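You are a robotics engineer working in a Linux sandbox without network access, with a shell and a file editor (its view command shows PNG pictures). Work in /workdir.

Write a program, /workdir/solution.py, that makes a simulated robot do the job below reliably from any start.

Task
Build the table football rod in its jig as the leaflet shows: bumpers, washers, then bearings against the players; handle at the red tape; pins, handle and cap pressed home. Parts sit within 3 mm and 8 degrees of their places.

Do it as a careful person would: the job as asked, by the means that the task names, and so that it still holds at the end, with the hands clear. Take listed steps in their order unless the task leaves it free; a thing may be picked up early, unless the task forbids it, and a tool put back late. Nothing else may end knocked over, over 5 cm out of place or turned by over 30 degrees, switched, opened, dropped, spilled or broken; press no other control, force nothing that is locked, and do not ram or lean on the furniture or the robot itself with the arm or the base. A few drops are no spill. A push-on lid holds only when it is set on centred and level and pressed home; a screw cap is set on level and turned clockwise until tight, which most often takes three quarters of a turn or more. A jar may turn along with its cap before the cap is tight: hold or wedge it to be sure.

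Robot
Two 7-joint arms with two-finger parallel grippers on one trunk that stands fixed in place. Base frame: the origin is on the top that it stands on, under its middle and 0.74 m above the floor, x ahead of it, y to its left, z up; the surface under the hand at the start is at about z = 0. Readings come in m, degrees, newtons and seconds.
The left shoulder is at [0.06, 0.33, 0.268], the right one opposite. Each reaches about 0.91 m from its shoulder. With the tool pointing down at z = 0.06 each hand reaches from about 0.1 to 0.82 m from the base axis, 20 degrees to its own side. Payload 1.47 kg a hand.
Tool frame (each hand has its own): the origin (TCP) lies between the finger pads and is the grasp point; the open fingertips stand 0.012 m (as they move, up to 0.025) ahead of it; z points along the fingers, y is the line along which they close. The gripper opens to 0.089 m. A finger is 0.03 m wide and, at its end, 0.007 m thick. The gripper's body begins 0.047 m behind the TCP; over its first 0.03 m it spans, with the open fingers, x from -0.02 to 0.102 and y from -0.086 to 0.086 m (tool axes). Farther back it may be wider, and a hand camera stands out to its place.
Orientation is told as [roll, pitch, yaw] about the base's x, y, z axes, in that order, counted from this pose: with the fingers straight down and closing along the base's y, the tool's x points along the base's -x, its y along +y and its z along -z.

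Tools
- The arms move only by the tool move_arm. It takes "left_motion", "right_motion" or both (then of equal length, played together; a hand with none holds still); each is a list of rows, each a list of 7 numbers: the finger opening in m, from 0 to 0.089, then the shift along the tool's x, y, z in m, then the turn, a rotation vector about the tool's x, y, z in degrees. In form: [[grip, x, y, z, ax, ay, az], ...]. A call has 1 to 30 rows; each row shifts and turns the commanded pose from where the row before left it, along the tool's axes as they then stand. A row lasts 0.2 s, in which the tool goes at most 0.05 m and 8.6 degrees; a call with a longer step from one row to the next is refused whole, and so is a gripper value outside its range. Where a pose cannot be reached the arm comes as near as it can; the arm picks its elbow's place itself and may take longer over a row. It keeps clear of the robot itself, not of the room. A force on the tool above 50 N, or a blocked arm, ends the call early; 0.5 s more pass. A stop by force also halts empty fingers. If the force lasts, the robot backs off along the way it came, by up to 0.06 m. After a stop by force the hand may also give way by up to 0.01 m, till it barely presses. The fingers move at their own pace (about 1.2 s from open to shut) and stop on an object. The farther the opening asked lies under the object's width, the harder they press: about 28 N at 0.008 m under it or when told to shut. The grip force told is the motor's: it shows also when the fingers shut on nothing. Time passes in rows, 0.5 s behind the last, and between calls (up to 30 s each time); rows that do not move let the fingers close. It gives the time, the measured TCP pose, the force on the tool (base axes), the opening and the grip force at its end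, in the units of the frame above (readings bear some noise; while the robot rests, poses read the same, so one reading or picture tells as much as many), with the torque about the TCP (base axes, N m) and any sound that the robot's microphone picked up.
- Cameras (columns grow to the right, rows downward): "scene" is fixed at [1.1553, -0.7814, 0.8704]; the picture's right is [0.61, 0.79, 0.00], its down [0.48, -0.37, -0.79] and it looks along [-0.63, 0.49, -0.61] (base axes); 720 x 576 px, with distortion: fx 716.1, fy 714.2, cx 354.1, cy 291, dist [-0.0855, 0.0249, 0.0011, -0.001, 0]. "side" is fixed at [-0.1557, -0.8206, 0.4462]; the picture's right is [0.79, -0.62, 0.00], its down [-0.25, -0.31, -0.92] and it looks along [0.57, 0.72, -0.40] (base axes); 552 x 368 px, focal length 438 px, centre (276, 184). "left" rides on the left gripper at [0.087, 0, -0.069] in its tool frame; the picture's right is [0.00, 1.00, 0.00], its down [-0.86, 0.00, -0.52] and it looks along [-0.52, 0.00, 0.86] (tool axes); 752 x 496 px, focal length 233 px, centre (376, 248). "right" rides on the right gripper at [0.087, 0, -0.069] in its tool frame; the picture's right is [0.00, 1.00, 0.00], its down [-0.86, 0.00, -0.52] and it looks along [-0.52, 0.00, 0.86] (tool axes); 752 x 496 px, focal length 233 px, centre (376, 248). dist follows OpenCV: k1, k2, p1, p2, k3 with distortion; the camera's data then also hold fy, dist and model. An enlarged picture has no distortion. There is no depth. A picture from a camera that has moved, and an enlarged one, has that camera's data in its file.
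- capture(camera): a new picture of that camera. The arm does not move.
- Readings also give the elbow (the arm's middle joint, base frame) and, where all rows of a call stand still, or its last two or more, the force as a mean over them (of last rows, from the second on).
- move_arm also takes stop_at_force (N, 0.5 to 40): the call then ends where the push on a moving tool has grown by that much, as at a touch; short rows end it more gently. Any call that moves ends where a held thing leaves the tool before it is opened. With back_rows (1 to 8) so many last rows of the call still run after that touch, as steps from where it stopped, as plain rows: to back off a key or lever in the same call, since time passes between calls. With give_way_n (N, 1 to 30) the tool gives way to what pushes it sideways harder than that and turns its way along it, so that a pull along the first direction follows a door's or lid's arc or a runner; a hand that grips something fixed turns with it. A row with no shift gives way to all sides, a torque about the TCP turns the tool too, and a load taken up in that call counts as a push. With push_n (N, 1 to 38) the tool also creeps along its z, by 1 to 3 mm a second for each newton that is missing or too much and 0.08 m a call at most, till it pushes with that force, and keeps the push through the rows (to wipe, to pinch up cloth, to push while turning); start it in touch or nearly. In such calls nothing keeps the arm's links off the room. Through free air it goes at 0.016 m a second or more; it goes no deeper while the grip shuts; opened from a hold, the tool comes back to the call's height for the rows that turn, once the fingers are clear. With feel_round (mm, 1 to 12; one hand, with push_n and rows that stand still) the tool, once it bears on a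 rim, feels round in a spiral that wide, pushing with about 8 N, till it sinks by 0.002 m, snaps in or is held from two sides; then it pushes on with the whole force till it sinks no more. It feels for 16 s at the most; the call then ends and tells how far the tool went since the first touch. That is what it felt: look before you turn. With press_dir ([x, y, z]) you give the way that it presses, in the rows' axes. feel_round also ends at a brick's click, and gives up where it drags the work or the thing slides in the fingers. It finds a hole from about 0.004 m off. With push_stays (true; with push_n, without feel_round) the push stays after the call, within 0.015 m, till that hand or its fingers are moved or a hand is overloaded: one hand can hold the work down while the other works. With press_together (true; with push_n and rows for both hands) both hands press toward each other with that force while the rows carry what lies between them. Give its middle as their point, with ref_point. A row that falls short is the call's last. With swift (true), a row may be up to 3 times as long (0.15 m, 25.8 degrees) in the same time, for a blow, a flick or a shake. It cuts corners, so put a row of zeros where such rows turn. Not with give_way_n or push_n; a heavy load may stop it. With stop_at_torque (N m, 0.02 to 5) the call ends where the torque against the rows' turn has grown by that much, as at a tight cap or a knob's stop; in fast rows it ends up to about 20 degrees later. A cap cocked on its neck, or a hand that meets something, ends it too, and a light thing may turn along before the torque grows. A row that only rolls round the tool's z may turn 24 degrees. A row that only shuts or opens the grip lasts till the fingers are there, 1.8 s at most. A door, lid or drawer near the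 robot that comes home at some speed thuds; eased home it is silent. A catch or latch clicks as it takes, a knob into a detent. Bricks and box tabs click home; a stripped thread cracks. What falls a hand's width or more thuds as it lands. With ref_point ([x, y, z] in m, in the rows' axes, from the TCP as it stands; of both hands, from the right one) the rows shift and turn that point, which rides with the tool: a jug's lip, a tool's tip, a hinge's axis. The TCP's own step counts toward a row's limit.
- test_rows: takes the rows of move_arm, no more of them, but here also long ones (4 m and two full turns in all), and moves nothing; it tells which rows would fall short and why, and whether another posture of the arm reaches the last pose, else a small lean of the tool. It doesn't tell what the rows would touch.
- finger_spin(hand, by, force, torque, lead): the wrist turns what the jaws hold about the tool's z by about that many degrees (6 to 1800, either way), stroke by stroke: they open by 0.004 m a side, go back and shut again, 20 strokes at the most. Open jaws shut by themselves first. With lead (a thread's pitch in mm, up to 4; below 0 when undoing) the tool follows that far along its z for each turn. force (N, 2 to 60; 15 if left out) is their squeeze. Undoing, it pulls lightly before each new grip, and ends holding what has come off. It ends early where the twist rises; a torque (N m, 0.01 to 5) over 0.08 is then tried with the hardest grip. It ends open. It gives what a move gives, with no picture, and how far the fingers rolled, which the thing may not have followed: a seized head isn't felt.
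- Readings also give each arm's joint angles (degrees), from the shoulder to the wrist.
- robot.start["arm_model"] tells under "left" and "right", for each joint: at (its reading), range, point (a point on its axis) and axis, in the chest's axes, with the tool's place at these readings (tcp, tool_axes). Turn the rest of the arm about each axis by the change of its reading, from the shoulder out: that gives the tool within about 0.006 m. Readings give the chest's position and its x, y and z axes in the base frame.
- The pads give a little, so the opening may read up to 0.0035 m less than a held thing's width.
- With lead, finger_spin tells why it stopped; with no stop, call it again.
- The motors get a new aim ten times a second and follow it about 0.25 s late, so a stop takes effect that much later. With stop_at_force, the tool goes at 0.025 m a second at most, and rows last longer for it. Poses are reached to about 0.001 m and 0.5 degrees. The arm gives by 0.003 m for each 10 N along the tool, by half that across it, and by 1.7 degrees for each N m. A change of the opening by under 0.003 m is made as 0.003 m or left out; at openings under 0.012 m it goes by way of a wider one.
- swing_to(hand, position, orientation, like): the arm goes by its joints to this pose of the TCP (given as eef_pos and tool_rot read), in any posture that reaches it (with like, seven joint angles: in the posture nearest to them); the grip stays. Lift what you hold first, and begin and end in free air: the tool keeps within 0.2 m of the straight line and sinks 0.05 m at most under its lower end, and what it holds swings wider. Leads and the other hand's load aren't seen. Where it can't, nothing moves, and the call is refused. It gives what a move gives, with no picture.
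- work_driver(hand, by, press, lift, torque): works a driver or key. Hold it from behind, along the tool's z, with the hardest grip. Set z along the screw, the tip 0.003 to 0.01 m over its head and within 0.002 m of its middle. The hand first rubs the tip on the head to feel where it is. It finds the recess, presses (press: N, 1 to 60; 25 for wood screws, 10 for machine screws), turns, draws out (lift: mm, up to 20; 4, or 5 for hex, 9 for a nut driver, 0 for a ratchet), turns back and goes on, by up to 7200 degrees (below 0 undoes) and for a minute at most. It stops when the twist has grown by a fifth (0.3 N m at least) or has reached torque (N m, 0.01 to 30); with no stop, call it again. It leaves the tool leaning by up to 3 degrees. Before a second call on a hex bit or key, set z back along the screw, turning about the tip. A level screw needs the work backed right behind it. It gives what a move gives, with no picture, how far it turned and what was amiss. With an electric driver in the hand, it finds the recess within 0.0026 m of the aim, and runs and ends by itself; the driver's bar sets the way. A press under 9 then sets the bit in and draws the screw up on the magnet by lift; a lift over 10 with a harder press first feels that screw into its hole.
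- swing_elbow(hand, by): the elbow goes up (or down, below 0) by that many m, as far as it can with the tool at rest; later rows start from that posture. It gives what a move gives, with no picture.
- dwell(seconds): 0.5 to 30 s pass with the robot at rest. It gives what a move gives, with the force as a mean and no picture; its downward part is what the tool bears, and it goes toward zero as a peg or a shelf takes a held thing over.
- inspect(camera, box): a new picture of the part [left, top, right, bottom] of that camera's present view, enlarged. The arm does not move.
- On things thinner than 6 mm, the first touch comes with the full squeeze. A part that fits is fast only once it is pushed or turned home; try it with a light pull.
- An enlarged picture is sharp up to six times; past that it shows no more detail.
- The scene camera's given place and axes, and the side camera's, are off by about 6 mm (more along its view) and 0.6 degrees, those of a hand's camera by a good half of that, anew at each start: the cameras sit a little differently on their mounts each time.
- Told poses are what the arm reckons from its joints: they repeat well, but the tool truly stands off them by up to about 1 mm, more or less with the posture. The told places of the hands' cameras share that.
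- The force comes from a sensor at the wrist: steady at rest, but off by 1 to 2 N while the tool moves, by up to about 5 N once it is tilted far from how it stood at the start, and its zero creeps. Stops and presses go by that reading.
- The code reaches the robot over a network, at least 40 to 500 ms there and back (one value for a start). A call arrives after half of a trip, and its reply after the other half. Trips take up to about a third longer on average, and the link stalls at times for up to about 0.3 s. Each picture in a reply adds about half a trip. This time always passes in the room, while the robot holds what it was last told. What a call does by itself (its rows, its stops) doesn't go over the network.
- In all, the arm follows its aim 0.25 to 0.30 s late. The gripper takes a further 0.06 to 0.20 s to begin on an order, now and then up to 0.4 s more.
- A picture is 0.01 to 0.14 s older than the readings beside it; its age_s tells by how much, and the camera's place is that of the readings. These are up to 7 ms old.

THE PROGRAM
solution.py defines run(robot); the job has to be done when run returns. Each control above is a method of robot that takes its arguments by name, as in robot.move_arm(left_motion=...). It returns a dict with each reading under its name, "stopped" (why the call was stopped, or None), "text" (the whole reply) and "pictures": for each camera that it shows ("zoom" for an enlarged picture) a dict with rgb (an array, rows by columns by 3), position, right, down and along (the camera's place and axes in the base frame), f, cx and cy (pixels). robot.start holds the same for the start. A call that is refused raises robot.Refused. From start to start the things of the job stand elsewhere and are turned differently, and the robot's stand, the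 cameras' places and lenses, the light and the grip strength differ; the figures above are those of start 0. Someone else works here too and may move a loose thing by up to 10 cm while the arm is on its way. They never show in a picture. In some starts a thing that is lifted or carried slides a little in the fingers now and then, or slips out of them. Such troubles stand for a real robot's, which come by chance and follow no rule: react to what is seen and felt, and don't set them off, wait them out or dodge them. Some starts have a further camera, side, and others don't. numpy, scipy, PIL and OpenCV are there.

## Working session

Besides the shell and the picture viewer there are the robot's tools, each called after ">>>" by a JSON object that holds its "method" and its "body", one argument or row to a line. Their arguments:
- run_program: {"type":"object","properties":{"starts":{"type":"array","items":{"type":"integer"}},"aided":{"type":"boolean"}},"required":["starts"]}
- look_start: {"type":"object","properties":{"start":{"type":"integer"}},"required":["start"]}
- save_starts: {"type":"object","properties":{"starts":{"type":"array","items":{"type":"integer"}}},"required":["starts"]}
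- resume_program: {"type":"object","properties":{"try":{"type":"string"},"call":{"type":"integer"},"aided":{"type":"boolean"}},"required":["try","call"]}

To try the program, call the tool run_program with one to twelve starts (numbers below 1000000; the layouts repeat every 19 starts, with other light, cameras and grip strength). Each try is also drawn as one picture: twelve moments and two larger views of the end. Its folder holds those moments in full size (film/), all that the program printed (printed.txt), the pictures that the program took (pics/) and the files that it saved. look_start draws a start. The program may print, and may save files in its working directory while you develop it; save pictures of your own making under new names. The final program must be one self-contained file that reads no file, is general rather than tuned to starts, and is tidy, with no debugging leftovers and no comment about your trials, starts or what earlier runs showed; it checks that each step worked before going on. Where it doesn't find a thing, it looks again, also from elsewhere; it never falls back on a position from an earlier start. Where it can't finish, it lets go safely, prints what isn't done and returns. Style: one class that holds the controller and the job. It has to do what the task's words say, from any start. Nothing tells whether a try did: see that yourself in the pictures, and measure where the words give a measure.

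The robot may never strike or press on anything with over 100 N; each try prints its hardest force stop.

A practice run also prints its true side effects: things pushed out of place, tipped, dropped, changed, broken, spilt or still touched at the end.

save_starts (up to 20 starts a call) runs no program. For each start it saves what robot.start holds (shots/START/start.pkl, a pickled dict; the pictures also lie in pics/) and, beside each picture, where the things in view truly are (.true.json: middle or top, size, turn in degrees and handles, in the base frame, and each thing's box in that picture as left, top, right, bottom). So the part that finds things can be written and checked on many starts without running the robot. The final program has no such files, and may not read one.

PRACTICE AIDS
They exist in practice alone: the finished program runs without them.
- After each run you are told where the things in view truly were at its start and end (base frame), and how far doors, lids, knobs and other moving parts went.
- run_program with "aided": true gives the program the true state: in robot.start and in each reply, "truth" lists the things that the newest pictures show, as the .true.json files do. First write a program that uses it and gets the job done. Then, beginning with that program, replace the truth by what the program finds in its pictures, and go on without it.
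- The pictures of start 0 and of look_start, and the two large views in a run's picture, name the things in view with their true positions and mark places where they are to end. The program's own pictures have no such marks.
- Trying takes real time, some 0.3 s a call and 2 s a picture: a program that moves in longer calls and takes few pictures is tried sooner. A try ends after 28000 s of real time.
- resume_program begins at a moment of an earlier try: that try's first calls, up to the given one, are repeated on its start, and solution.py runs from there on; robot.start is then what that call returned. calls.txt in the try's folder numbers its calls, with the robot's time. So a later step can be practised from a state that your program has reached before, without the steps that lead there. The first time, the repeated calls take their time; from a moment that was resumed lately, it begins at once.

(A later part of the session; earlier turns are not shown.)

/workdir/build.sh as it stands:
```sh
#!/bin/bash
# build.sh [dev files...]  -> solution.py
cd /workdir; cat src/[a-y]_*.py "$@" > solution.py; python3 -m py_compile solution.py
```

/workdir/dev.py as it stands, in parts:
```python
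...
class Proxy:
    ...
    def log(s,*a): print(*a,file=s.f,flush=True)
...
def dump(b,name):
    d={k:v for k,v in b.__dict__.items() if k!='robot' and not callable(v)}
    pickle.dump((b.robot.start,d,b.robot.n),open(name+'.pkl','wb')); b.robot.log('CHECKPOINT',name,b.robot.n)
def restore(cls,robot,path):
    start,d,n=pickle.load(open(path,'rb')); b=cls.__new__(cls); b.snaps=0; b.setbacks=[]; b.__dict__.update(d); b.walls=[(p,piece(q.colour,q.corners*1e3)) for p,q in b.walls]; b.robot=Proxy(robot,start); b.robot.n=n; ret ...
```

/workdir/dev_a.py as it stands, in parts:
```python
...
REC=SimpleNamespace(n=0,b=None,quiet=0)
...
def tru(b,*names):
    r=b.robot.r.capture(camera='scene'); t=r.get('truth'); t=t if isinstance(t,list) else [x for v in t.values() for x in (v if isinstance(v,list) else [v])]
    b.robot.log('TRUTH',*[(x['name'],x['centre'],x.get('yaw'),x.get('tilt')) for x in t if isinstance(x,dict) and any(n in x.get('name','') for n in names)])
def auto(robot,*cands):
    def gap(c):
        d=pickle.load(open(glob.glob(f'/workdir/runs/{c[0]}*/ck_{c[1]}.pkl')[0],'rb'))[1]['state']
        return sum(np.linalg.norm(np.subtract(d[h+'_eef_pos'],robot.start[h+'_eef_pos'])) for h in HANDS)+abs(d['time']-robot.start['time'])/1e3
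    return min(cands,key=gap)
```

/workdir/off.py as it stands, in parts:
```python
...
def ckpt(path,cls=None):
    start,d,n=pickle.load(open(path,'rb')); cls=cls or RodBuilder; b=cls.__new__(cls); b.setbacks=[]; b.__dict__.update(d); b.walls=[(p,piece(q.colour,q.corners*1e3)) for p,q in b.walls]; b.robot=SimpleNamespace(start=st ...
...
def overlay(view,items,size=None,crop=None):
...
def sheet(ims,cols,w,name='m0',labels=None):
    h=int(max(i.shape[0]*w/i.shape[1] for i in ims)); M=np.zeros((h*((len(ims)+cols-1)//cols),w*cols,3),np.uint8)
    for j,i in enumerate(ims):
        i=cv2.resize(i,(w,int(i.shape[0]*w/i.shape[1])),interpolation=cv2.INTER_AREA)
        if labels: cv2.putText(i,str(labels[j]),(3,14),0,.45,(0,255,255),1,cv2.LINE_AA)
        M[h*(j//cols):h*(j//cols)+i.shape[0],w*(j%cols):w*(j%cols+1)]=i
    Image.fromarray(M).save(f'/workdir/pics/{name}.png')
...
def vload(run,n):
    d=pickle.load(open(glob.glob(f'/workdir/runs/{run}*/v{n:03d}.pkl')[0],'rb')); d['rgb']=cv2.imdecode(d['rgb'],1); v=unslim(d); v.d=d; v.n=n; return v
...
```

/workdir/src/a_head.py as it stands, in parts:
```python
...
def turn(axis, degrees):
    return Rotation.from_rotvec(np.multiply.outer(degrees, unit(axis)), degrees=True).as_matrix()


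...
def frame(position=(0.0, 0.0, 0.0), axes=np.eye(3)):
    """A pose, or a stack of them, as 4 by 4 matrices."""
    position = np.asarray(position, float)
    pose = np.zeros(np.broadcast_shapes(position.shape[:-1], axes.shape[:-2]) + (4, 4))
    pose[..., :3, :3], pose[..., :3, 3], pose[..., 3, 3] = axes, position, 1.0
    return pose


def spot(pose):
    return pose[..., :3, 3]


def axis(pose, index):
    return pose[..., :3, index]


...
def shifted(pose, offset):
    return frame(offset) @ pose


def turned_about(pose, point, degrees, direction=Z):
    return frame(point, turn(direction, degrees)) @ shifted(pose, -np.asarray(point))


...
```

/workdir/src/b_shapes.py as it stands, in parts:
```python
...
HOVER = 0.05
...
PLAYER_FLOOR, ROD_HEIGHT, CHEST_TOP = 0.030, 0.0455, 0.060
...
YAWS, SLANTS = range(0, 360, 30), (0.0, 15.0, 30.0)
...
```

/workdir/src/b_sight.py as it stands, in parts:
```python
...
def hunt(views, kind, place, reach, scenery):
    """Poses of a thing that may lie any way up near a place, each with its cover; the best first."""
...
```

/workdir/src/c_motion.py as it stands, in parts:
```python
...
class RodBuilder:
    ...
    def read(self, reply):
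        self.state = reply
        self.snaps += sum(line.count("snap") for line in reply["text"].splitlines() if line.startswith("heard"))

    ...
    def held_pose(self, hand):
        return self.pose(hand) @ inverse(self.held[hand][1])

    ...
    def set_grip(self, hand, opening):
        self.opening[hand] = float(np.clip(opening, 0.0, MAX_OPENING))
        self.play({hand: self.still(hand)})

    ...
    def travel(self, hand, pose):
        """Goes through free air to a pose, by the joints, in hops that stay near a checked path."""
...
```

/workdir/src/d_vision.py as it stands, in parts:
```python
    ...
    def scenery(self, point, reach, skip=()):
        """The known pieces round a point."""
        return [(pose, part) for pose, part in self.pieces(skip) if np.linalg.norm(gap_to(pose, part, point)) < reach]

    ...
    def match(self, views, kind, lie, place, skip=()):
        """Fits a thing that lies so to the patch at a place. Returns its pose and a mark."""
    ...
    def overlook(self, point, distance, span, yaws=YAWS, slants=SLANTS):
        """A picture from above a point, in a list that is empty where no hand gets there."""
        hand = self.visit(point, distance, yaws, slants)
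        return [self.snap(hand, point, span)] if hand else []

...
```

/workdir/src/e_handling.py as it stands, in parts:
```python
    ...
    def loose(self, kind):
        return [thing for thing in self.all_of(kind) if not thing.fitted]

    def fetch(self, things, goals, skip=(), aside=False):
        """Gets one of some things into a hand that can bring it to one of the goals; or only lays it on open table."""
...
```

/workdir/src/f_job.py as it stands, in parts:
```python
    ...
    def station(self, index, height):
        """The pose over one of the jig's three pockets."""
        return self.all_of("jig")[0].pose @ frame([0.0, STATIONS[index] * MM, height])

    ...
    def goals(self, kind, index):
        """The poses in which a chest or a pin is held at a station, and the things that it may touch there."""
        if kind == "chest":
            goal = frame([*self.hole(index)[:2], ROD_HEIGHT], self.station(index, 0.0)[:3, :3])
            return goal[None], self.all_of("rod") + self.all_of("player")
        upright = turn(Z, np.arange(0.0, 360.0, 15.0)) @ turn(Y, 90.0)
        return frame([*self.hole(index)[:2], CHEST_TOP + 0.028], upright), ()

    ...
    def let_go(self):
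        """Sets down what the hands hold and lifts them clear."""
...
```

```bash
cd /workdir && cat src/f_job.py src/z_run.py
```

```text
    # ------------------------------------------------------------------ players, rod and chests

    def station(self, index, height):
        """The pose over one of the jig's three pockets."""
        return self.all_of("jig")[0].pose @ frame([0.0, STATIONS[index] * MM, height])

    def fitted_at(self, kind, index):
        return min((thing for thing in self.all_of(kind) if thing.fitted),
                   key=lambda thing: np.linalg.norm(spot(thing.pose) - spot(self.station(index, ROD_HEIGHT))))

    def sits(self, hand, thing, goal):
        """Whether a thing that the hand has just let go of is seen to sit at its goal."""
        thing.pose = goal
        if not self.confirm(hand, thing, (2, 2, 0.5, 1.5, 1.5, 2), 0.0045):
            return False
        thing.fitted = not apart(thing.pose, goal, 0.0028, 6.0)
        return thing.fitted

    def fit_player(self, index):
        goal = self.station(index, PLAYER_FLOOR)
        hand, player, _ = self.fetch(self.loose("player"), goal[None])
        self.carry(hand, shifted(goal, Z * HOVER))
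        for aside, ahead in PECKS[:5]:
            self.bring(hand, goal @ frame(np.array([-ahead, aside, 9.0]) * MM))
            if 0.0025 < self.feel_down(hand, goal) < 0.007:
                self.play({hand: self.still(hand, 2)}, push_n=6.0, feel_round=3.0, press_dir=(-self.aim[hand][2, :3]).tolist())
            if spot(self.held_pose(hand))[2] < PLAYER_FLOOR + 0.0018:
                self.release(hand, 0.052)
                return self.sits(hand, player, goal)
            self.shift(hand, Z * 0.006)
            if self.look_in_hand(hand) is None:
                break
        self.shift(hand, Z * HOVER)
        self.put_aside(hand)
        return False

    def groove_line(self, rod):
        """The rod's pose in the players' grooves, with its holes up and over theirs."""
        points = np.array([spot(self.fitted_at("player", index).pose) for index in range(3)])
        along = (points[2] - points[0]) * np.sign((points[2] - points[0]) @ axis(rod.pose, 0))
        return frame([*points.mean(0)[:2], ROD_HEIGHT], turn(Z, heading(along)))

    def make_room(self):
        """Moves loose parts aside that the players or the rod would shut in."""
        movers = [(player, self.station(index, PLAYER_FLOOR)) for index, player in enumerate(self.loose("player"))]
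        movers += [(self.all_of("rod")[0], self.station(1, ROD_HEIGHT) @ frame(axes=turn(Z, 90.0)))]
        for thing in self.all_of("chest") + self.all_of("pin"):
            if abs(placed(inverse(self.station(1, 0.0)), spot(thing.pose))[0]) < 0.16:
                ways, marks = self.grasps(thing), []
                for state in (movers, [(mover, mover.pose) for mover, _ in movers]):
                    for mover, pose in state:
                        mover.pose = pose
                    marks.append(self.marks(thing, ways, [thing.pose], 0.005).max(initial=0.0))
                later, now = marks
                if later < min(0.4, 0.8 * now) or max(later, now) < TIGHT:
                    self.fetch([thing], *self.goals(thing.kind, 1), aside=True)
        return True

    def clear_ends(self):
        """Pushes the dish a little aside if its ball stands where the parts have to pass onto the rod."""
        line = inverse(self.groove_line(self.all_of("rod")[0]))

        def intrusion(point):
            along, aside, _ = placed(line, point)
            return min(0.05 - abs(aside), ROD_END + (0.064 if along > 0 else 0.135) - abs(along))

        for dish in self.all_of("dish"):
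            if intrusion(spot(dish.pose)) > -0.008:
                for view in self.overlook(spot(dish.pose), 0.19, 0.13):
                    self.measure(view, dish, (4, 4, 0, 0, 0, 8), (0.0, -12.0, 12.0))
            if intrusion(spot(dish.pose)) > 0.0:
                pushes = [turn(Z, yaw) @ axis(dish.pose, 0) * way for yaw in range(0, 360, 90)
                          for way in np.arange(0.008, 0.037, 0.004)]
                pushes.sort(key=lambda push: 5 * max(intrusion(spot(dish.pose) + push), -0.002) + np.linalg.norm(push))
                for push in pushes:
                    if intrusion(spot(dish.pose) + push) < intrusion(spot(dish.pose)) and self.can_slide(dish, push):
                        plan = self.plan_shove(dish, push)
                        if plan.mark > 0:
                            self.shove(dish, plan)
                            break
        return True

    def rod_grasps(self, rod, goal):
        """A grasp for each hand that suits the rod's place and its goal."""
        options = {}
        for hand in HANDS:
            end, ways = SIDE[hand] * np.sign(axis(rod.pose, 0)[1]), []
            for along, side, roll in product(np.arange(0.06, 0.39, 0.015), (0.0, 180.0), (0.0, -20.0, 20.0)):
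                axes = attitude(side, 0.0, roll)
                pose = frame(X * end * along - axes[:, 2] * (tip_reach(0.015) - 0.007), axes)
                room = along - 0.06 * (axes[0, 0] * end < 0)
                ways.append(SimpleNamespace(pose=pose, width=0.015, room=room, demerit=abs(roll) / 150 + abs(room - 0.24)))
            marks = self.marks(rod, ways, [rod.pose, goal], 0.014)[HANDS.index(hand)].min(0)
            options[hand] = list(zip(marks, ways))
        pairs = [(min(left[0], right[0]) + 0.1 * (left[0] + right[0]), left[1].pose, right[1].pose)
                 for left in options["left"] for right in options["right"] if left[1].room + right[1].room > 0.2]
        mark, *grasps = max(pairs, key=lambda pair: pair[0])
        if mark <= 0:
            raise Trouble("the rod is out of reach")
        return dict(zip(HANDS, grasps))

    def measure_rod(self, rod, points):
        """Corrects the rod's place along its axis and its roll by its tape and holes."""
        views = []
        for point in points:
            for view in self.overlook(point, 0.17, 0.13, (90.0, 270.0), (15.0, 0.0, 30.0)):
                views.append(view)
                for player in self.all_of("player"):
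                    if np.linalg.norm(spot(player.pose) - point) < 0.03:
                        self.measure(view, player, (1.5, 1.5, 0.2, 0.5, 0.5, 1.5), reach=0.003)
        if rod.fitted:
            line = self.groove_line(rod)
            rod.pose = shifted(line, axis(line, 0) * ((spot(rod.pose) - spot(line)) @ axis(line, 0)))
        results = []
        for roll, slide in product((0.0, -20.0, 20.0), (0.0, -0.004, 0.004)):
            pose = rod.pose @ frame(X * slide, turn(X, roll))
            scenery = self.pieces([rod]) + [(pose, part) for part in DRAWINGS["rod"] if part.solid]
            spread = (3, 0.2, 0.2, 10, 0, 0.05) if rod.fitted else (3, 0.7, 0.2, 10, 0, 0.1)
            results.append(fit(views, "markings", pose, spread, scenery, level_axes(pose)))
        pose, mark = max(results, key=lambda result: result[1])
        if mark > FAIR:
            rod.pose = pose
        return mark > FAIR

    def lay_rod(self):
        rod = self.all_of("rod")[0]
        if not rod.fitted and not self.measure_rod(rod, placed(rod.pose, [X * -0.355, X * -0.17, X * 0.17])):
            self.find_again(rod)
            return False
        goal = self.groove_line(rod)
        grasps = self.rod_grasps(rod, goal)
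        for hand in HANDS:
            self.park(hand)
        self.grip_both(0.029)
        for hand in HANDS:
            self.travel(hand, shifted(rod.pose @ grasps[hand], Z * HOVER))
        for hand in HANDS:
            self.settle(hand, shifted(rod.pose @ grasps[hand], Z * 0.02))
            self.shift(hand, -Z * 0.02, step=0.005, stop_at_force=6.0)
            self.settle(hand, rod.pose @ grasps[hand])
        self.grip_both(0.007)
        self.held = {hand: (rod, grasps[hand]) for hand in HANDS}
        height = ROD_HEIGHT + (0.008 if rod.fitted else 0.034)
        self.shift_both(Z * (height - spot(rod.pose)[2]), step=0.01)
        self.move_all({hand: shifted(goal, Z * (height - ROD_HEIGHT)) @ grasps[hand] for hand in HANDS}, step=0.015)
        self.shift_both(Z * (ROD_HEIGHT + 0.008 - height), step=0.01, rest=2)
        for _ in range(3):
            self.shift_both(np.mean([spot(goal) - spot(self.held_pose(hand)) for hand in HANDS], 0) * [0.6, 0.6, 0.0])
        self.shift_both(-Z * 0.010, step=0.001, rest=1, stop_at_force=3.0)
        self.held = {hand: None for hand in HANDS}
        self.grip_both(0.029)
        self.shift_both(Z * HOVER)
        rod.pose, rod.fitted = goal, True
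        if not self.measure_rod(rod, [spot(self.station(index, ROD_HEIGHT)) for index in (2, 1, 0)]):
            return False
        goal = self.groove_line(rod)
        return not apart(rod.pose, goal, 0.0008, 5.0)

    def hole(self, index):
        """The place of the rod's hole at a station, on its axis."""
        rod = self.all_of("rod")[0]
        if not rod.fitted:
            return spot(self.station(index, ROD_HEIGHT))
        holes = placed(rod.pose, np.outer(STATIONS, X) * MM)
        return holes[np.linalg.norm(holes - spot(self.station(index, ROD_HEIGHT)), axis=1).argmin()]

    def goals(self, kind, index):
        """The poses in which a chest or a pin is held at a station, and the things that it may touch there."""
        if kind == "chest":
            goal = frame([*self.hole(index)[:2], ROD_HEIGHT], self.station(index, 0.0)[:3, :3])
            return goal[None], self.all_of("rod") + self.all_of("player")
        upright = turn(Z, np.arange(0.0, 360.0, 15.0)) @ turn(Y, 90.0)
        return frame([*self.hole(index)[:2], CHEST_TOP + 0.028], upright), ()

    def fit_chest(self, index):
        """The chest comes down on the player's neck, clear of the shorts, and from there slides in between."""
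        hand, chest, goal = self.fetch(self.loose("chest"), *self.goals("chest", index))
        self.carry(hand, shifted(goal, Z * HOVER))
        for toward_head in (0.0015, 0.003, 0.0008):
            self.bring(hand, goal @ frame([toward_head, 0.0, 0.014]))
            above = self.feel_down(hand, goal)
            for toward_feet in (0.0002, 0.001, 0.002):
                if 0.0025 < above < 0.0078:
                    off = spot(goal @ frame(-X * toward_feet)) - spot(self.held_pose(hand))
                    self.shift(hand, off * [1, 1, 0] + Z * 0.0005, rest=1)
                    above = self.feel_down(hand, goal, 4.0)
            if above <= 0.0025:
                self.ease_off(hand)
                self.release(hand, 0.04)
                return self.sits(hand, chest, goal)
            self.shift(hand, Z * 0.006)
        self.shift(hand, Z * HOVER)
        self.put_aside(hand)
        return False

    # ------------------------------------------------------------------ pins

    def set_pin(self, index):
        """Takes a pin and starts it in the holes of a chest and the rod. Returns it, or None if it did not go in."""
        chest = self.fitted_at("chest", index)
        hand, pin, goal = self.fetch(self.loose("pin"), *self.goals("pin", index))
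        self.carry(hand, self.held_pose(hand))
        height = CHEST_TOP + DRAWINGS["pin"][1].high[0]
        ahead = unit(axis(goal @ self.held[hand][1], 2) * [1, 1, 0])
        along = axis(self.all_of("rod")[0].pose, 0)

        def depth():
            return height - spot(self.held_pose(hand))[2]

        for forward, sideways in PECKS[:5]:
            over = frame([*spot(chest.pose)[:2], height + 0.04], goal[:3, :3])
            view = self.carry(hand, over, spot(chest.pose) + Z * 0.014)
            self.measure(view, chest, (1.5, 3, 0.3, 0.5, 0.5, 1.0), reach=0.012)
            touching = frame([*placed(chest.pose, Z * 0.014)[:2], height], goal[:3, :3])
            self.bring(hand, shifted(touching, Z * 0.006 + (ahead * forward + np.cross(Z, ahead) * sideways) * MM))
            self.feel_down(hand, shifted(touching, -Z * 0.012))
            for slide in (0.0, 0.0012, -0.0012, 0.0024, -0.0024):
                if 0.004 < depth() < 0.008:
                    self.shift(hand, Z * 0.002)
                    self.shift(hand, along * (slide + (self.hole(index) - spot(self.held_pose(hand))) @ along), step=0.003)
                    self.feel_down(hand, shifted(touching, -Z * 0.012))
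            if depth() >= 0.008:
                self.shift(hand, -Z * (0.018 - depth()), step=0.001, stop_at_force=10.0)
                self.release(hand, 0.024)
                pin.pose = frame(spot(pin.pose), goal[:3, :3])
                return pin
            self.shift(hand, Z * (depth() + 0.02), step=0.005)
        self.put_aside(hand)
        return None

    def press_pin(self, pin, force):
        """Presses on a pin's head with the shut fingers. Returns the hand, and how proud the pin stays."""
        home = frame([*spot(pin.pose)[:2], CHEST_TOP + 0.004], pin.pose[:3, :3])
        tools = frame(spot(home) + Z * (0.004 + tip_reach(0.0)), np.array([attitude(yaw) for yaw in range(0, 360, 45)]))
        hand, tool, _ = self.handiest([tools, shifted(tools, Z * HOVER)], 0.0, [pin])
        self.park(OTHER[hand])
        self.set_grip(hand, 0.0)
        self.travel(hand, shifted(tool, Z * HOVER))
        self.settle(hand, shifted(tool, Z * (spot(pin.pose)[2] - spot(home)[2] + 0.012)))
        self.move(hand, shifted(tool, Z * 0.003), step=0.002, rest=2, stop_at_force=4.0)
        proud = self.press({hand: tool}, {hand: -Z}, force)[hand]
        pin.pose = shifted(home, Z * proud)
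        self.shift(hand, Z * (HOVER - 0.01))
        return hand, proud

    def fit_pin(self, index):
        """Starts a pin, unless one stands in this chest already, and presses it home."""
        standing = [pin for pin in self.all_of("pin") if np.linalg.norm(spot(pin.pose) - self.hole(index)) < 0.045
                    and axis(pin.pose, 0)[2] < -0.9]
        pin = standing[0] if standing else self.set_pin(index)
        if pin is None:
            return False
        snaps = self.snaps
        hand, proud = self.press_pin(pin, PRESS)
        self.set_grip(hand, 0.04)
        if proud < -0.003:
            self.find_again(pin)
            return False
        pin.fitted = self.confirm(hand, pin, (2, 2, 0.3, 0, 0, 0), 0.006) and (self.snaps > snaps or proud < 0.0015)
        return pin.fitted

    # ------------------------------------------------------------------ parts that go over the rod's ends

    def on_rod(self, end, distance):
        """The pose on the rod's axis at a distance toward an end, with x inward and z up."""
        rod = self.all_of("rod")[0].pose
        return frame(placed(rod, X * end * distance), turn(Z, heading(-end * axis(rod, 0))))

    def along_rod(self, end, pose):
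        return end * placed(inverse(self.all_of("rod")[0].pose), spot(pose))[0]

    def thread(self, kind, end):
        """Takes a part and sets it onto an end of the rod. Returns the part, or None if it did not go on."""
        rod, half = self.all_of("rod")[0], half_length(kind)
        rolls = frame(axes=turn(X, np.append(np.arange(0.0, 360.0, 30.0), [-15.0, 15.0])))
        if kind not in ONE_WAY:
            rolls = np.concatenate([rolls, rolls @ END_FOR_END])
        before = rod.pose
        hand, thing, goal = self.fetch(self.loose(kind), self.on_rod(end, ROD_END + half + 0.004) @ rolls)
        view = self.carry(hand, shifted(goal, Z * HOVER), placed(rod.pose, X * end * (ROD_END - 0.03)))
        self.measure_end(view, rod)
        goal = rod.pose @ inverse(before) @ goal
        inward = axis(self.on_rod(end, 0.0), 0)
        self.bring(hand, shifted(goal, Z * 0.025 - inward * 0.004))

        def depth():
            return ROD_END + half - self.along_rod(end, self.held_pose(hand))

        for up, aside in PECKS:
            self.bring(hand, shifted(goal, (np.cross(Z, inward) * aside + Z * up) * MM))
            self.shift(hand, inward * 0.016, step=0.001, stop_at_force=6.0)
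            if depth() > 0.007:
                break
            self.shift(hand, -inward * (depth() + 0.004), step=0.004)
        entered = depth() > 0.007
        if not entered or self.look_in_hand(hand) is None:
            self.shift(hand, -inward * (depth() + 0.008), step=0.004)
            self.shift(hand, Z * HOVER)
            self.put_aside(hand)
            if not entered and kind in ONE_WAY:
                thing.pose = thing.pose @ END_FOR_END
            return None
        self.shift(hand, inward * (THREAD[kind] - depth()), step=0.003, stop_at_force=6.0)
        self.release(hand, self.width(hand) + 0.012)
        thing.pose, thing.fitted = self.on_rod(end, self.along_rod(end, thing.pose)), True
        return thing if self.confirm(hand, thing, ON_ROD) else None

    def measure_end(self, view, rod):
        """Corrects the rod's pose, within the play of the pockets, by the bright band on one of its ends."""
        pose, mark = fit([view], "gleam", rod.pose, (0, 0.5, 0, 0, 0, 0.25), self.in_the_way(rod), level_axes(rod.pose), 0.004)
        if mark > FAIR:
            rod.pose = pose

    def push_home(self, things, ends, force):
        """Pushes the parts at the rod's two ends onto their seats with the fingers' edges, both at once so that
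        the rod stays put. Returns how far short of their seats they stay together."""
        opening, depth = (0.0, 0.014) if force == PRESS else (0.021, 0.009)
        forks = np.array([frame(axes=turn(X, roll)) @ frame(Z * (tip_reach(opening) - depth), attitude(yaw))
                          for roll in (0.0, -10.0, 10.0, -18.0, 18.0) for yaw in (0.0, 180.0)])
        starts, goals, ways = {}, {}, {}
        for hand, thing in things.items():
            reach = half_length(thing.kind) + FINGER_EDGE
            first, last = self.along_rod(ends[hand], thing.pose) + reach + 0.008, SEATS[thing.kind] + reach
            stages = [self.on_rod(ends[hand], distance) @ forks for distance in np.linspace(first, last + 0.008, 5)]
            starts[hand] = self.handiest(stages, opening, [thing] + self.all_of("rod"), [hand])[1]
            ways[hand] = axis(self.on_rod(ends[hand], 0.0), 0)
            goals[hand] = shifted(starts[hand], ways[hand] * (first - last))
        self.grip_both(opening)
        for hand in sorted(HANDS, key=lambda hand: SIDE[hand] * spot(self.pose(hand))[1]):
            back = -axis(starts[hand], 2)
            self.travel(hand, shifted(starts[hand], back * HOVER))
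            self.settle(hand, shifted(starts[hand], back * 0.03))
            self.move(hand, starts[hand], step=0.005, stop_at_force=4.0)
            self.settle(hand, starts[hand])
        self.move_all({hand: shifted(goals[hand], -ways[hand] * 0.004) for hand in HANDS}, step=0.01, rest=2, stop_at_force=5.0)
        short = self.press(goals, ways, force, 2)
        self.move_all({hand: shifted(self.aim[hand], -axis(goals[hand], 2) * HOVER) for hand in HANDS})
        for hand, thing in things.items():
            thing.pose = self.on_rod(ends[hand], SEATS[thing.kind] + max(short[hand], 0.0))
        return sum(short.values())

    def threaded(self, kind, end):
        return next((thing for thing in self.all_of(kind) if thing.fitted and self.along_rod(end, thing.pose) > 0), None)

    def fit_pair(self, at_tape, opposite):
        """Sets a part onto each end of the rod, unless it is on already, and pushes both home."""
        things, ends = {}, {}
        for kind, end in ((at_tape, -1), (opposite, 1)):
            hand = HANDS[int(end * axis(self.all_of("rod")[0].pose, 0)[1] < 0)]
            things[hand], ends[hand] = self.threaded(kind, end) or self.thread(kind, end), end
            if things[hand] is None:
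                return False
        short = self.push_home(things, ends, PRESS if at_tape == "handle" else 4.0)
        self.grip_both(0.05)
        return all([self.confirm(hand, thing, ON_ROD) for hand, thing in things.items()]) and short < 0.0025

    def check_bearings(self):
        """Whether the bearings have stayed against the players. If not, they and the ends are pushed home again."""
        gap = 0.0
        for end in (-1, 1):
            bearing = self.threaded("bearing", end)
            if bearing is None or not self.confirm(self.visit(spot(bearing.pose), 0.17), bearing, ON_ROD):
                raise Trouble("a bearing has come off the rod")
            gap += self.along_rod(end, bearing.pose) - SEATS["bearing"]
        if gap > 0.003:
            self.fit_pair("bearing", "bearing")
            self.fit_pair("handle", "cap")
        return gap <= 0.003

    # ------------------------------------------------------------------ the job

    def steps(self):
        """The leaflet's steps: what each is called, its method and the method's arguments."""
        steps = [("room for the players", self.make_room)]
        steps += [(f"player {index + 1}", self.fit_player, index) for index in range(3)]
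        steps += [("room at the ends", self.clear_ends), ("room for the rod", self.make_room), ("rod", self.lay_rod)]
        steps += [(f"chest {index + 1}", self.fit_chest, index) for index in range(3)]
        steps += [(f"pin {index + 1}", self.fit_pin, index) for index in range(3)]
        steps += [(kind + "s", self.fit_pair, kind, kind) for kind in ("bumper", "washer", "bearing")]
        return steps + [("handle and cap", self.fit_pair, "handle", "cap"), ("last look", self.check_bearings)]

    def insist(self, name, step, *arguments):
        """Does a step, and does it again where its check fails, an arm is blocked or its part gets lost."""
        for _ in range(8):
            try:
                for hand in filter(self.held.get, HANDS):
                    self.put_aside(hand)
                if step(*arguments):
                    return
            except Blocked:
                if all(self.held.values()):
                    self.let_go()
            except Lost as lost:
                self.let_go()
                self.find_again(lost.args[0])
        raise Trouble(f"{name} did not pass its check")

    def let_go(self):
        """Sets down what the hands hold and lifts them clear."""
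        for hand in HANDS:
            if self.held[hand]:
                self.shift(hand, -Z * spot(self.pose(hand))[2], step=0.005, stop_at_force=3.0)
        for hand in HANDS:
            if self.held[hand] or spot(self.pose(hand))[2] < 0.12:
                self.release(hand, min(MAX_OPENING, self.width(hand) + 0.014))

    def build(self):
        steps = self.steps()
        try:
            self.take_stock()
            while steps:
                self.insist(*steps[0])
                steps.pop(0)
            if self.snaps < PUSH_FITS:
                print(f"All parts are on their seats and pressed, but {self.snaps} of {PUSH_FITS} push fits were heard to snap.")
        except (Trouble, Lost, Blocked, self.robot.Refused) as trouble:
            print(f"Stopped: {trouble}. Not done: " + ", ".join(step[0] for step in steps))
            self.let_go()
        for hand in HANDS:
            self.park(hand)


def run(robot):
    RodBuilder(robot).build()
```

```bash
cd /workdir && cat dev.py dev_a.py dev_r.py dev_t.py off.py ed.py; ls
```

```text
import pickle, os, sys, time, traceback
np.set_printoptions(precision=4,suppress=True,linewidth=160)
class Proxy:
    def __init__(s,robot,start):
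        s.r=robot; s.start=start; s.f=open('log.txt','a'); s.n=0; s.Refused=robot.Refused; s.truth={}; s.pics=[]
    def log(s,*a): print(*a,file=s.f,flush=True)
    def __getattr__(s,name):
        fn=getattr(s.r,name)
        def call(**k):
            s.n+=1
            try: r=fn(**k)
            except s.r.Refused as e:
                s.log(s.n,name,'REFUSED',e); raise
            if 'truth' in r: s.truth=r['truth']
            who='<'.join(f.name for f in traceback.extract_stack()[-2:-7:-1] if f.name not in('run','<module>'))
            if name=='inspect': s.log(s.n,'inspect',k['camera'],who); return r
            if 'time' not in r: return r
            hs=[h for h in HANDS if k.get('hand')==h or h+'_motion' in k] or HANDS
            opt={a:b for a,b in k.items() if a not in('left_motion','right_motion','hand','position','orientation','like')}
            s.log(s.n,'%.0fs'%r['time'],who,opt or '',*['%s p%s r%s F%s w%.1f/%.0f'%(h[0].upper(),np.round(np.array(r[h+'_eef_pos'])*1e3,1).tolist(),r[h+'_tool_rot'],r[h+'_contact_force'],r[h+'_grip_width']*1e3,r[h+'_grasp_force']) for h in hs],
                  ('q%s'%np.round(r[hs[0]+'_joint angles']).astype(int).tolist() if name=='swing_to' else ''), 'STOP '+str(r['stopped'])[:150] if r['stopped'] else '',
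                  ' | '.join(l[:260] for l in r['text'].split('\n') if not l.startswith(('left_','right_','chest','time')) and l.strip() and 'joints allow' not in l and 'stops so far' not in l and (not r['stopped'] or 'heard' in l)))
            return r
        return call
def dump(b,name):
    d={k:v for k,v in b.__dict__.items() if k!='robot' and not callable(v)}
    pickle.dump((b.robot.start,d,b.robot.n),open(name+'.pkl','wb')); b.robot.log('CHECKPOINT',name,b.robot.n)
def restore(cls,robot,path):
    start,d,n=pickle.load(open(path,'rb')); b=cls.__new__(cls); b.snaps=0; b.setbacks=[]; b.__dict__.update(d); b.walls=[(p,piece(q.colour,q.corners*1e3)) for p,q in b.walls]; b.robot=Proxy(robot,start); b.robot.n=n; return b
# dev: records pictures, fits and steps
_mv,_fit=make_view,fit
PEEK=();TRU=()
REC=SimpleNamespace(n=0,b=None,quiet=0)
def make_view(picture,pose,hidden,hand=None):
    v=_mv(picture,pose,hidden,hand); v.rgb=picture['rgb']; return v
def fit(views,kind,pose,spread,scenery=(),axes=np.eye(3),reach=0.003):
    p,m=_fit(views,kind,pose,spread,scenery,axes,reach)
    if not REC.quiet and kind!='screw':
        d=inverse(frame(spot(pose),axes))@p@inverse(pose)@frame(spot(pose),axes)
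        REC.b.robot.log('   fit',kind,'v%s'%[v.n for v in views],'m%.2f'%m,(spot(p)*1e3).round(1).tolist(),'h%.1f'%heading(axis(p,0)),'d',(spot(d)*1e3).round(1).tolist(),Rotation.from_matrix(d[:3,:3]).as_rotvec(degrees=True).round(1).tolist())
        for v in views: pickle.dump((v.n,kind,pose,p,m,spread,[(a,b.colour,b.corners,b.solid) for a,b in scenery] if 0 else None),open('fits.pkl','ab'))
    return p,m
class Dev(RodBuilder):
    def enlarge(s,hand,box):
        REC.b=s; v=RodBuilder.enlarge(s,hand,box); s.count=v.n=getattr(s,'count',0)+1
        pickle.dump(dict(rgb=cv2.imencode('.png',v.rgb)[1],f=v.f,centre=v.centre,pose=v.pose,hand=hand,tool=s.pose(hand),width=s.width(hand),things=[(t.name,t.kind,t.pose) for t in s.things],held={h:x and (x[0].name,x[1]) for h,x in s.held.items()}),open('v%03d.pkl'%v.n,'wb'))
        s.robot.log('   pic',v.n); return v
    def detect(s,views,kind,*a):
        REC.quiet=1; r=RodBuilder.detect(s,views,kind,*a); REC.quiet=0
        s.robot.log('  DETECT',kind,[((spot(p)*1e3).round().astype(int).tolist(),round(heading(axis(p,0))),round(m,2)) for m,p in r]); return r
    def look_in_hand(s,hand,toward=None):
        g=s.held[hand][1]; k=s.held[hand][0].kind; v=RodBuilder.look_in_hand(s,hand,toward); d=inverse(s.held[hand][1])@g
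        s.robot.log('  INHAND',k,'ok' if v else 'SLID',(spot(inverse(s.held[hand][1]))-spot(inverse(g))).round(4)*1e3,round(angle_between(d,np.eye(4)),1)); return v
    def find_again(s,thing):
        was=spot(thing.pose); RodBuilder.find_again(s,thing); s.robot.log('  FOUND',thing.name,(was*1e3).round(),'->',(spot(thing.pose)*1e3).round(),'upright'*int(upright(thing.pose)))
    def plan(s,thing,*a,**k):
        p=RodBuilder.plan(s,thing,*a,**k)
        if not hasattr(p,'way'): return p
        s.robot.log('  PLAN',thing.name,p.hand,'direct' if p.direct else 'via %s'%(spot(p.goal)*1e3).round(),'%.2f'%p.mark,'w%.0f dem%.2f'%(p.way.width*1e3,p.way.demerit)); return p
    def shove(s,thing,plan):
        s.robot.log('  SHOVE',thing.name,plan.hand,(plan.push*1e3).round(),'%.2f'%plan.mark); RodBuilder.shove(s,thing,plan)
    def peek(s,point,span=0.09,hand=None,cams=('scene','side')):
        for c in cams:
            P=s.robot.start['pictures'].get(c)
            if P is None: continue
            v=SimpleNamespace(f=P['f'],centre=np.array([P['cx'],P['cy']]),pose=told_pose(P)); m=project(v,point); h=max(P['rgb'].shape[1]/12,v.f*span/2/depth_of(v,point)); hh=np.array([h,h*.8])
            m=np.clip(m,hh,np.array(P['rgb'].shape[1::-1])-hh)
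            im=s.robot.inspect(camera=c,box=[int(x) for x in (*(m-hh),*(m+hh))])['pictures']['zoom']['rgb']; cv2.imwrite('k%04d_%s.png'%(s.robot.n,c),im[...,::-1])
        if hand: im=s.snap(hand,point,0.06).rgb; cv2.imwrite('k%04d_%s.png'%(s.robot.n,hand),im[...,::-1])
    def feel_down(s,hand,goal,force=3.0):
        kind=s.held[hand][0].kind; r=RodBuilder.feel_down(s,hand,goal,force); s.robot.log('   above %.1f'%(r*1e3))
        if kind in PEEK and spot(goal)[2]>0.04: s.peek(spot(goal)-Z*.018,hand=hand)
        return r
    def insist(s,name,step,*a):
        REC.b=s; dump(s,'ck_'+name.replace(' ','_'))
        if name==getattr(s,'until',None): raise SystemExit
        def logged(*a):
            try: r=step(*a)
            except (Lost,Blocked) as e: s.robot.log('STEP',name,type(e).__name__); print(name,type(e).__name__); raise
            s.robot.log('STEP',name,r,'snaps',s.snaps)
            if TRU: tru(s,*TRU)
            if not r: print(name,'again')
            return r
        RodBuilder.insist(s,name,logged,*a)
def fresh(robot,until=None):
    b=Dev(Proxy(robot,robot.start)); REC.b=b; b.until=until
    try: b.build()
    except SystemExit: pass
    dump(b,'end')
def again(robot,run,name,until=None,ck=None):
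    b=restore(Dev,robot,glob.glob(f'/workdir/runs/{run}*/ck_{ck or name}.pkl')[0]); REC.b=b; b.until=until; b.take_stock=lambda:None
    if run=='020':
        for k in ('cap','handle'):
            t=b.all_of(k)[0]; p=t.pose; t.pose=LIES[k]; b.update(t,p)
    steps=b.steps(); names=[s[0].replace(' ','_') for s in steps]; b.steps=lambda: steps[names.index(name):]
    try: b.build()
    except SystemExit: pass
    dump(b,'end')
import glob
def raw(robot,run,name,n=0):
    b=restore(Dev,robot,glob.glob(f'/workdir/runs/{run}*/ck_{name}.pkl')[0]); REC.b=b; b.state=robot.start; b.robot.n=n
    for h in HANDS: b.aim[h]=b.pose(h); b.held[h]=None; b.opening[h]=max(0.0,b.width(h))
    return b
def tru(b,*names):
    r=b.robot.r.capture(camera='scene'); t=r.get('truth'); t=t if isinstance(t,list) else [x for v in t.values() for x in (v if isinstance(v,list) else [v])]
    b.robot.log('TRUTH',*[(x['name'],x['centre'],x.get('yaw'),x.get('tilt')) for x in t if isinstance(x,dict) and any(n in x.get('name','') for n in names)])
def auto(robot,*cands):
    def gap(c):
        d=pickle.load(open(glob.glob(f'/workdir/runs/{c[0]}*/ck_{c[1]}.pkl')[0],'rb'))[1]['state']
        return sum(np.linalg.norm(np.subtract(d[h+'_eef_pos'],robot.start[h+'_eef_pos'])) for h in HANDS)+abs(d['time']-robot.start['time'])/1e3
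    return min(cands,key=gap)
def run(robot): fresh(robot)
def run(robot):
    c=auto(robot,('057_start282','player_1'),('057_start282','chest_1'),('057_start271','player_1'),('057_start271','chest_1'))
    b=restore(Dev,robot,glob.glob(f'/workdir/runs/{c[0]}/ck_{c[1]}.pkl')[0]); REC.b=b; L=b.robot.log; kind=c[1][:-2]
    rng=np.random.default_rng(int(time.time()))
    for n,kind in enumerate(['player']*3 if kind=='player' else ['chest']*3+['pin','pin','washer','bumper']):
        i=n%3; goals,skip=(b.station(i,PLAYER_FLOOR)[None],()) if kind=='player' else b.goals('chest',i)
        if n>2: goals=b.station(i,.06)@frame(axes=turn(Z,np.arange(0,360,30.)))
        try: hand,thing,goal=b.fetch(b.loose(kind),goals,skip)
        except Exception as e: print(kind,repr(e)[:50]); b.let_go(); continue
        p=shifted(goal,Z*HOVER+np.append(rng.uniform(-1,1,2)*[.035,.05],0)); p=turned_about(p,spot(p),rng.uniform(-30,30))
        try: b.travel(hand,p@b.held[hand][1])
        except Lost: pass
        b.release(hand,0.06); thing.fitted=True
        last=spot(thing.pose)*[1,1,0]+Z*.02; views=[]
        for yaws,sl in ((YAWS,0.),((60,90,120),35.),((180,210,240),35.),((300,330,0),35.)): views+=b.overlook(last,.2,.2,yaws,(sl,))
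        L('SET',thing.name,last.tolist(),[v.n for v in views]); tru(b,kind); dump(b,'ck_drop%d'%n)
        thing.pose=frame([0,0,-1.0])
# offline: a builder on a saved start
import glob,pickle,time,sys
for _f in sorted(glob.glob('/workdir/src/[a-y]_*.py')): _src=globals().get('_src','')+open(_f).read()
exec(compile(_src,'/workdir/solution.py','exec'))
np.set_printoptions(precision=4,suppress=True,linewidth=160)
def builder(s=0): return RodBuilder(SimpleNamespace(start=pickle.load(open(f'/workdir/shots/{s}/start.pkl','rb'))))
def ckpt(path,cls=None):
    start,d,n=pickle.load(open(path,'rb')); cls=cls or RodBuilder; b=cls.__new__(cls); b.setbacks=[]; b.__dict__.update(d); b.walls=[(p,piece(q.colour,q.corners*1e3)) for p,q in b.walls]; b.robot=SimpleNamespace(start=start); return b
from PIL import Image
def overlay(view,items,size=None,crop=None):
    im=np.clip(view.smooth,0,255).astype(np.uint8).copy(); k=2; im=cv2.resize(im,None,fx=k,fy=k,interpolation=cv2.INTER_CUBIC); allp=[]
    for it in items:
        kind,pose=it[:2]; e=outline(view,kind,pose,it[2] if len(it)>2 else ())
        if not len(e.points): continue
        p=(project(view,placed(pose,e.points))+.5)*k-.5; allp.append(p)
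        for q in p: cv2.circle(im,tuple(np.round(q*8).astype(int)),12,(0,255,0),-1,cv2.LINE_AA,3)
    if crop and allp:
        p=np.concatenate(allp); c=(p.min(0)+p.max(0))/2; r=(p.max(0)-p.min(0)).max()*crop/2+10
        im=cv2.warpAffine(im,np.array([[200/r,0,200-c[0]*200/r],[0,200/r,200-c[1]*200/r]]),(400,400),flags=cv2.INTER_AREA)
    return im
def sheet(ims,cols,w,name='m0',labels=None):
    h=int(max(i.shape[0]*w/i.shape[1] for i in ims)); M=np.zeros((h*((len(ims)+cols-1)//cols),w*cols,3),np.uint8)
    for j,i in enumerate(ims):
        i=cv2.resize(i,(w,int(i.shape[0]*w/i.shape[1])),interpolation=cv2.INTER_AREA)
        if labels: cv2.putText(i,str(labels[j]),(3,14),0,.45,(0,255,255),1,cv2.LINE_AA)
        M[h*(j//cols):h*(j//cols)+i.shape[0],w*(j%cols):w*(j%cols+1)]=i
    Image.fromarray(M).save(f'/workdir/pics/{name}.png')
def unslim(d):
    v=make_view(dict(rgb=d['rgb'],f=d['f'],cx=d['centre'][0]+.5,cy=d['centre'][1]+.5),d['pose'],[(d['tool'],p) for p in finger_pieces(d['width'])],d['hand']); return v
def data(s):
    D=pickle.load(open(glob.glob(f'/workdir/runs/01[09]_start{s}/data.pkl')[0],'rb'))
    if 'tiles' in D:
        c=[t for t in D['truth'] if t['name']=='player rod'][0]['centre'][1]
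        return [make_view(p,told_pose(p),[],h) for i,(h,p) in enumerate(D['tiles']) if i%3!=1],[make_view(p,told_pose(p),[],h) for h,p in D['cal']],c
    return [unslim(d) for d in D['survey']],[unslim(d) for d in D['cal']],D['c']
SETS=(1,6,16,105,106,111,20,14,4,37)
def vload(run,n):
    d=pickle.load(open(glob.glob(f'/workdir/runs/{run}*/v{n:03d}.pkl')[0],'rb')); d['rgb']=cv2.imdecode(d['rgb'],1); v=unslim(d); v.d=d; v.n=n; return v
def fits_of(run):
    out=[]; f=open(glob.glob(f'/workdir/runs/{run}*/fits.pkl')[0],'rb')
    while True:
        try: out.append(pickle.load(f))
        except EOFError: return out
def big(v,kind,pose,r=0.022,at=None,gamma=.6,cut=0,draw=True):
    c=placed(pose,extent(kind)[0] if at is None else at); m=project(v,c); R=v.f*r/depth_of(v,c); k=300/R
    A=np.array([[k,0,300-m[0]*k],[0,k,300-m[1]*k]]); im=cv2.warpAffine(v.d['rgb'],A,(600,600),flags=cv2.INTER_CUBIC); im=(255*(im/255.)**gamma).astype(np.uint8)
    for part in DRAWINGS[kind]*draw:
        if depth_of(v,placed(pose,part.corners)).min()<.02: continue
        p=project(v,placed(pose,part.corners))@A[:,:2].T+A[:,2]; h=cv2.convexHull((p*16).astype(np.int32)); cv2.polylines(im,[h],True,(0,255,0),1,cv2.LINE_AA,4)
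    return im[:,cut:600-cut]
def sub(path,a,b,n=1):
    path='/workdir/'+path; s=open(path).read(); assert a in s,(path,a); open(path,'w').write(s.replace(a,b,n))
def between(path,a,b,new):
    path='/workdir/'+path; s=open(path).read(); i=s.index(a); j=s.index(b,i+1) if b else len(s); open(path,'w').write(s[:i]+new+s[j:])
__pycache__
build.sh
c.sh
cal0_0.npy
cal0_1.npy
dev.py
dev_a.py
dev_collect.py
dev_r.py
dev_t.py
e1.py
e2.py
e3.py
ed.py
kin.py
lg.sh
lib0.py
mont.py
off.py
pics
runs
shots
solution.py
src
src_bak1
src_bak2
src_bak3
src_bak4
src_bak5
start0
t1.py
t10.py
t11.py
t12.py
t13.py
t14.py
t15.py
t16.py
t17.py
t18.py
t19.py
t2.py
t20.py
t21.py
t22.py
t23.py
t24.py
t25.py
t26.py
t27.py
t28.py
t29.py
t3.py
t4.py
t5.py
t6.py
t7.py
t8.py
t9.py
top.py
tr.py
v.py
vw.py
```

```bash
cd /workdir && grep -E "^SET|^TRUTH" runs/073*/log.txt | cut -c1-330; cat > t30.py <<'EOF'
from off import *
import re,ast
run=sys.argv[1]
L=open(glob.glob(f'runs/{run}*/log.txt')[0]).read().split('\n')
sets=[l for l in L if l.startswith('SET')]
ims=[]
for n,l in enumerate(sets):
    m=re.match(r'SET (\w+ \d) (\[.*?\]) (\[.*\])',l); name,last,vs=m.group(1),np.array(eval(m.group(2))),eval(m.group(3))
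    b=ckpt(glob.glob(f'runs/{run}*/ck_drop{n}.pkl')[0]); views=[vload(run,v) for v in vs]
    th=[t for t in b.things if t.name==name][0]
    for t in b.things:
        pass
    sc=b.scenery(last,0.2,[th]); t0=time.time()
    r=hunt(views,th.kind,last,0.07,sc); t1=time.time()
    print(name,last,'%.1fs'%(t1-t0))
    for p,c in r[:3]: print('  ',(spot(p)*1e3).round(),axis(p,0).round(2),axis(p,2).round(2),round(c,2))
    ims+=[overlay(v,[(th.kind,r[0][0],sc)],crop=2.0) for v in views]
sheet(ims,4,300)
EOF
python3 t30.py 073
```

```text
SET player 2 [0.28213638341482167, -0.21281457961251038, 0.02] [24, 25, 26, 27]
TRUTH ('football player', [0.412, 0.203, 0.013], 90.0, 0) ('player chest', [0.44, 0.12, 0.007], -90.0, 0) ('football player', [0.259, -0.159, 0.024], 131.0, 179) ('player chest', [0.414, -0.025, 0.007], 17.0, 0) ('football player', [0.406, 0.356, 0.013], -94.0, 0) ('player chest', [0.528, 0.197, 0.007], -154.0, 0) ('player rod',
SET player 1 [0.2936580399224552, -0.07665374392299108, 0.02] [29, 30, 31, 32]
TRUTH ('football player', [0.247, -0.076, 0.026], -78.0, 22) ('player chest', [0.44, 0.12, 0.007], -90.0, 0) ('football player', [0.259, -0.159, 0.024], 131.0, 179) ('player chest', [0.414, -0.025, 0.007], 17.0, 0) ('football player', [0.406, 0.356, 0.013], -94.0, 0) ('player chest', [0.528, 0.197, 0.007], -154.0, 0) ('player ro
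SET player 3 [0.2955423097777018, 0.07136632466138638, 0.02] [34, 35, 36, 37]
TRUTH ('football player', [0.246, -0.078, 0.026], -82.0, 23) ('player chest', [0.44, 0.12, 0.007], -90.0, 0) ('football player', [0.259, -0.159, 0.024], 131.0, 179) ('player chest', [0.414, -0.025, 0.007], 17.0, 0) ('football player', [0.266, -0.013, 0.025], -92.0, 0) ('player chest', [0.528, 0.197, 0.007], -154.0, 0) ('player r
player 2 [ 0.2821 -0.2128  0.02  ] 4.0s
   [ 268. -149.    5.] [ 0.75  0.67 -0.01] [ 0.06 -0.05  1.  ] 0.4
   [ 265. -144.   10.] [0.75 0.67 0.05] [ 0.29 -0.39  0.87] 0.39
   [ 269. -150.    6.] [0.74 0.68 0.01] [-0.08  0.07  0.99] 0.39
player 1 [ 0.2937 -0.0767  0.02  ] 4.3s
   [264. -73.  20.] [0.91 0.18 0.38] [-0.38 -0.03  0.92] 0.5
   [264. -73.  19.] [0.92 0.16 0.35] [-0.34 -0.05  0.94] 0.5
   [264. -73.  17.] [0.93 0.2  0.31] [-0.33  0.05  0.94] 0.5
player 3 [0.2955 0.0714 0.02  ] 4.3s
   [279. -13.  10.] [ 1.   -0.04 -0.05] [ 0.05 -0.01  1.  ] 0.44
   [279. -15.  11.] [ 1.   -0.02  0.  ] [0.   0.16 0.99] 0.43
   [278. -15.   7.] [ 0.99 -0.05 -0.09] [0.09 0.02 1.  ] 0.43
```

View /workdir/pics/m0.png

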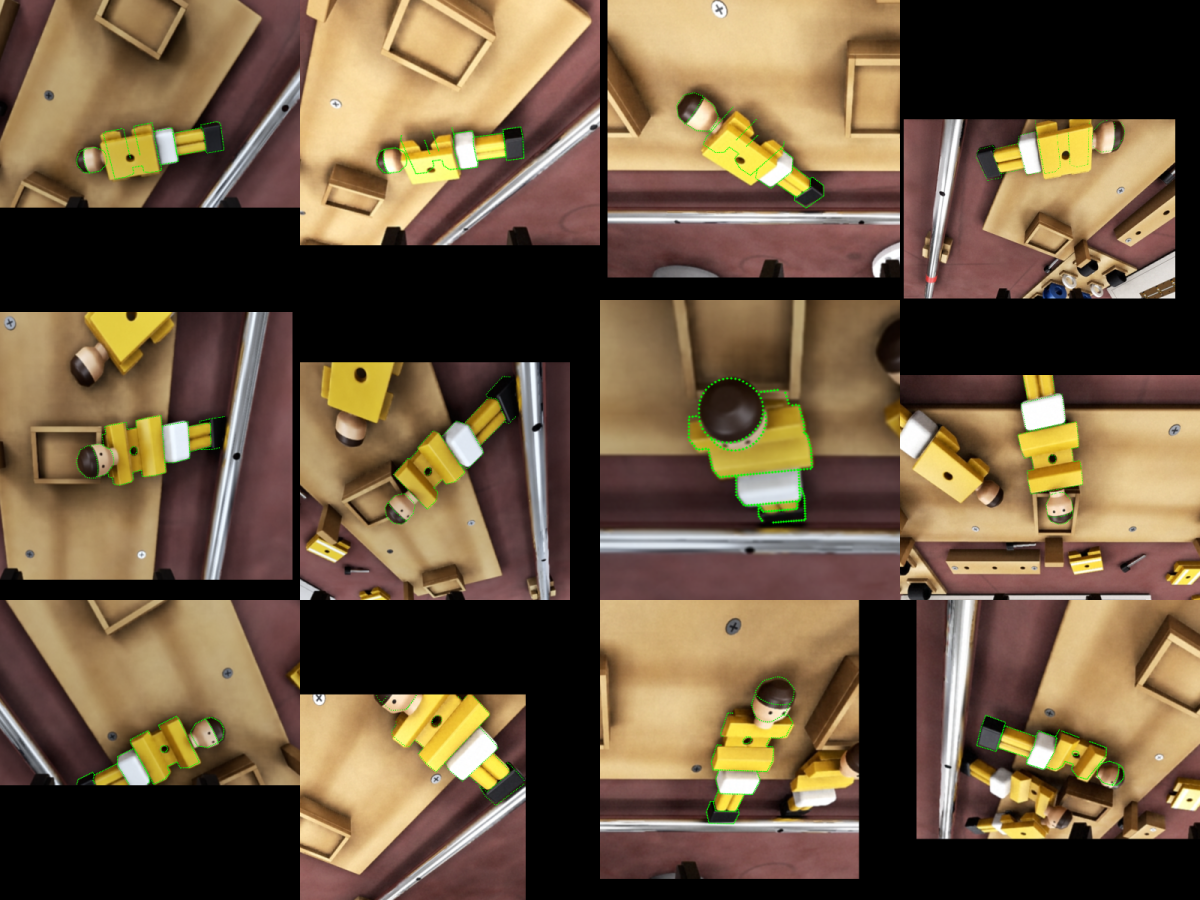

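```bash
cd /workdir && cat > dev_t.py <<'EOF'
def run(robot):
    c=auto(robot,('057_start282','player_1'),('057_start282','chest_1'),('057_start271','player_1'),('057_start271','chest_1'))
    b=restore(Dev,robot,glob.glob(f'/workdir/runs/{c[0]}/ck_{c[1]}.pkl')[0]); REC.b=b; L=b.robot.log; kind=c[1][:-2]
    rng=np.random.default_rng(int(time.time()))
    for n,kind in enumerate(['player']*3 if kind=='player' else ['chest']*3+['pin','pin','pin','washer','bumper','bearing','cap']):
      try:
        i=n%3; goals,skip=(b.station(i,PLAYER_FLOOR)[None],()) if kind=='player' else b.goals('chest',i)
        if n>2: goals=b.station(i,.06)@frame(axes=turn(Z,np.arange(0,360,30.)))
        hand,thing,goal=b.fetch(b.loose(kind),goals,skip)
        p=shifted(goal,Z*HOVER+np.append(rng.uniform(-1,1,2)*[.025,.04],0)); p=turned_about(p,spot(p),rng.uniform(-30,30))
        try: b.travel(hand,p@b.held[hand][1])
        except (Lost,Blocked): pass
        if b.held[hand]: thing.pose=b.held_pose(hand)
        b.held[hand]=None; b.set_grip(hand,.06); thing.fitted=True
        last=spot(thing.pose)*[1,1,0]+Z*.02; views=[]; thing.pose=frame([0,0,-1.0])
        for yaws,sl in ((YAWS,0.),((60,90,120),35.),((180,210,240),35.),((300,330,0),35.)): views+=b.overlook(last,.2,.24,yaws,(sl,))
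        L('SET',thing.name,last.tolist(),[v.n for v in views]); tru(b,kind); dump(b,'ck_drop%d'%n)
      except Exception as e:
        print(kind,repr(e)[:50])
        try: b.let_go()
        except Exception: pass
EOF
./build.sh dev.py dev_a.py dev_t.py
```

```text
(no output)
```

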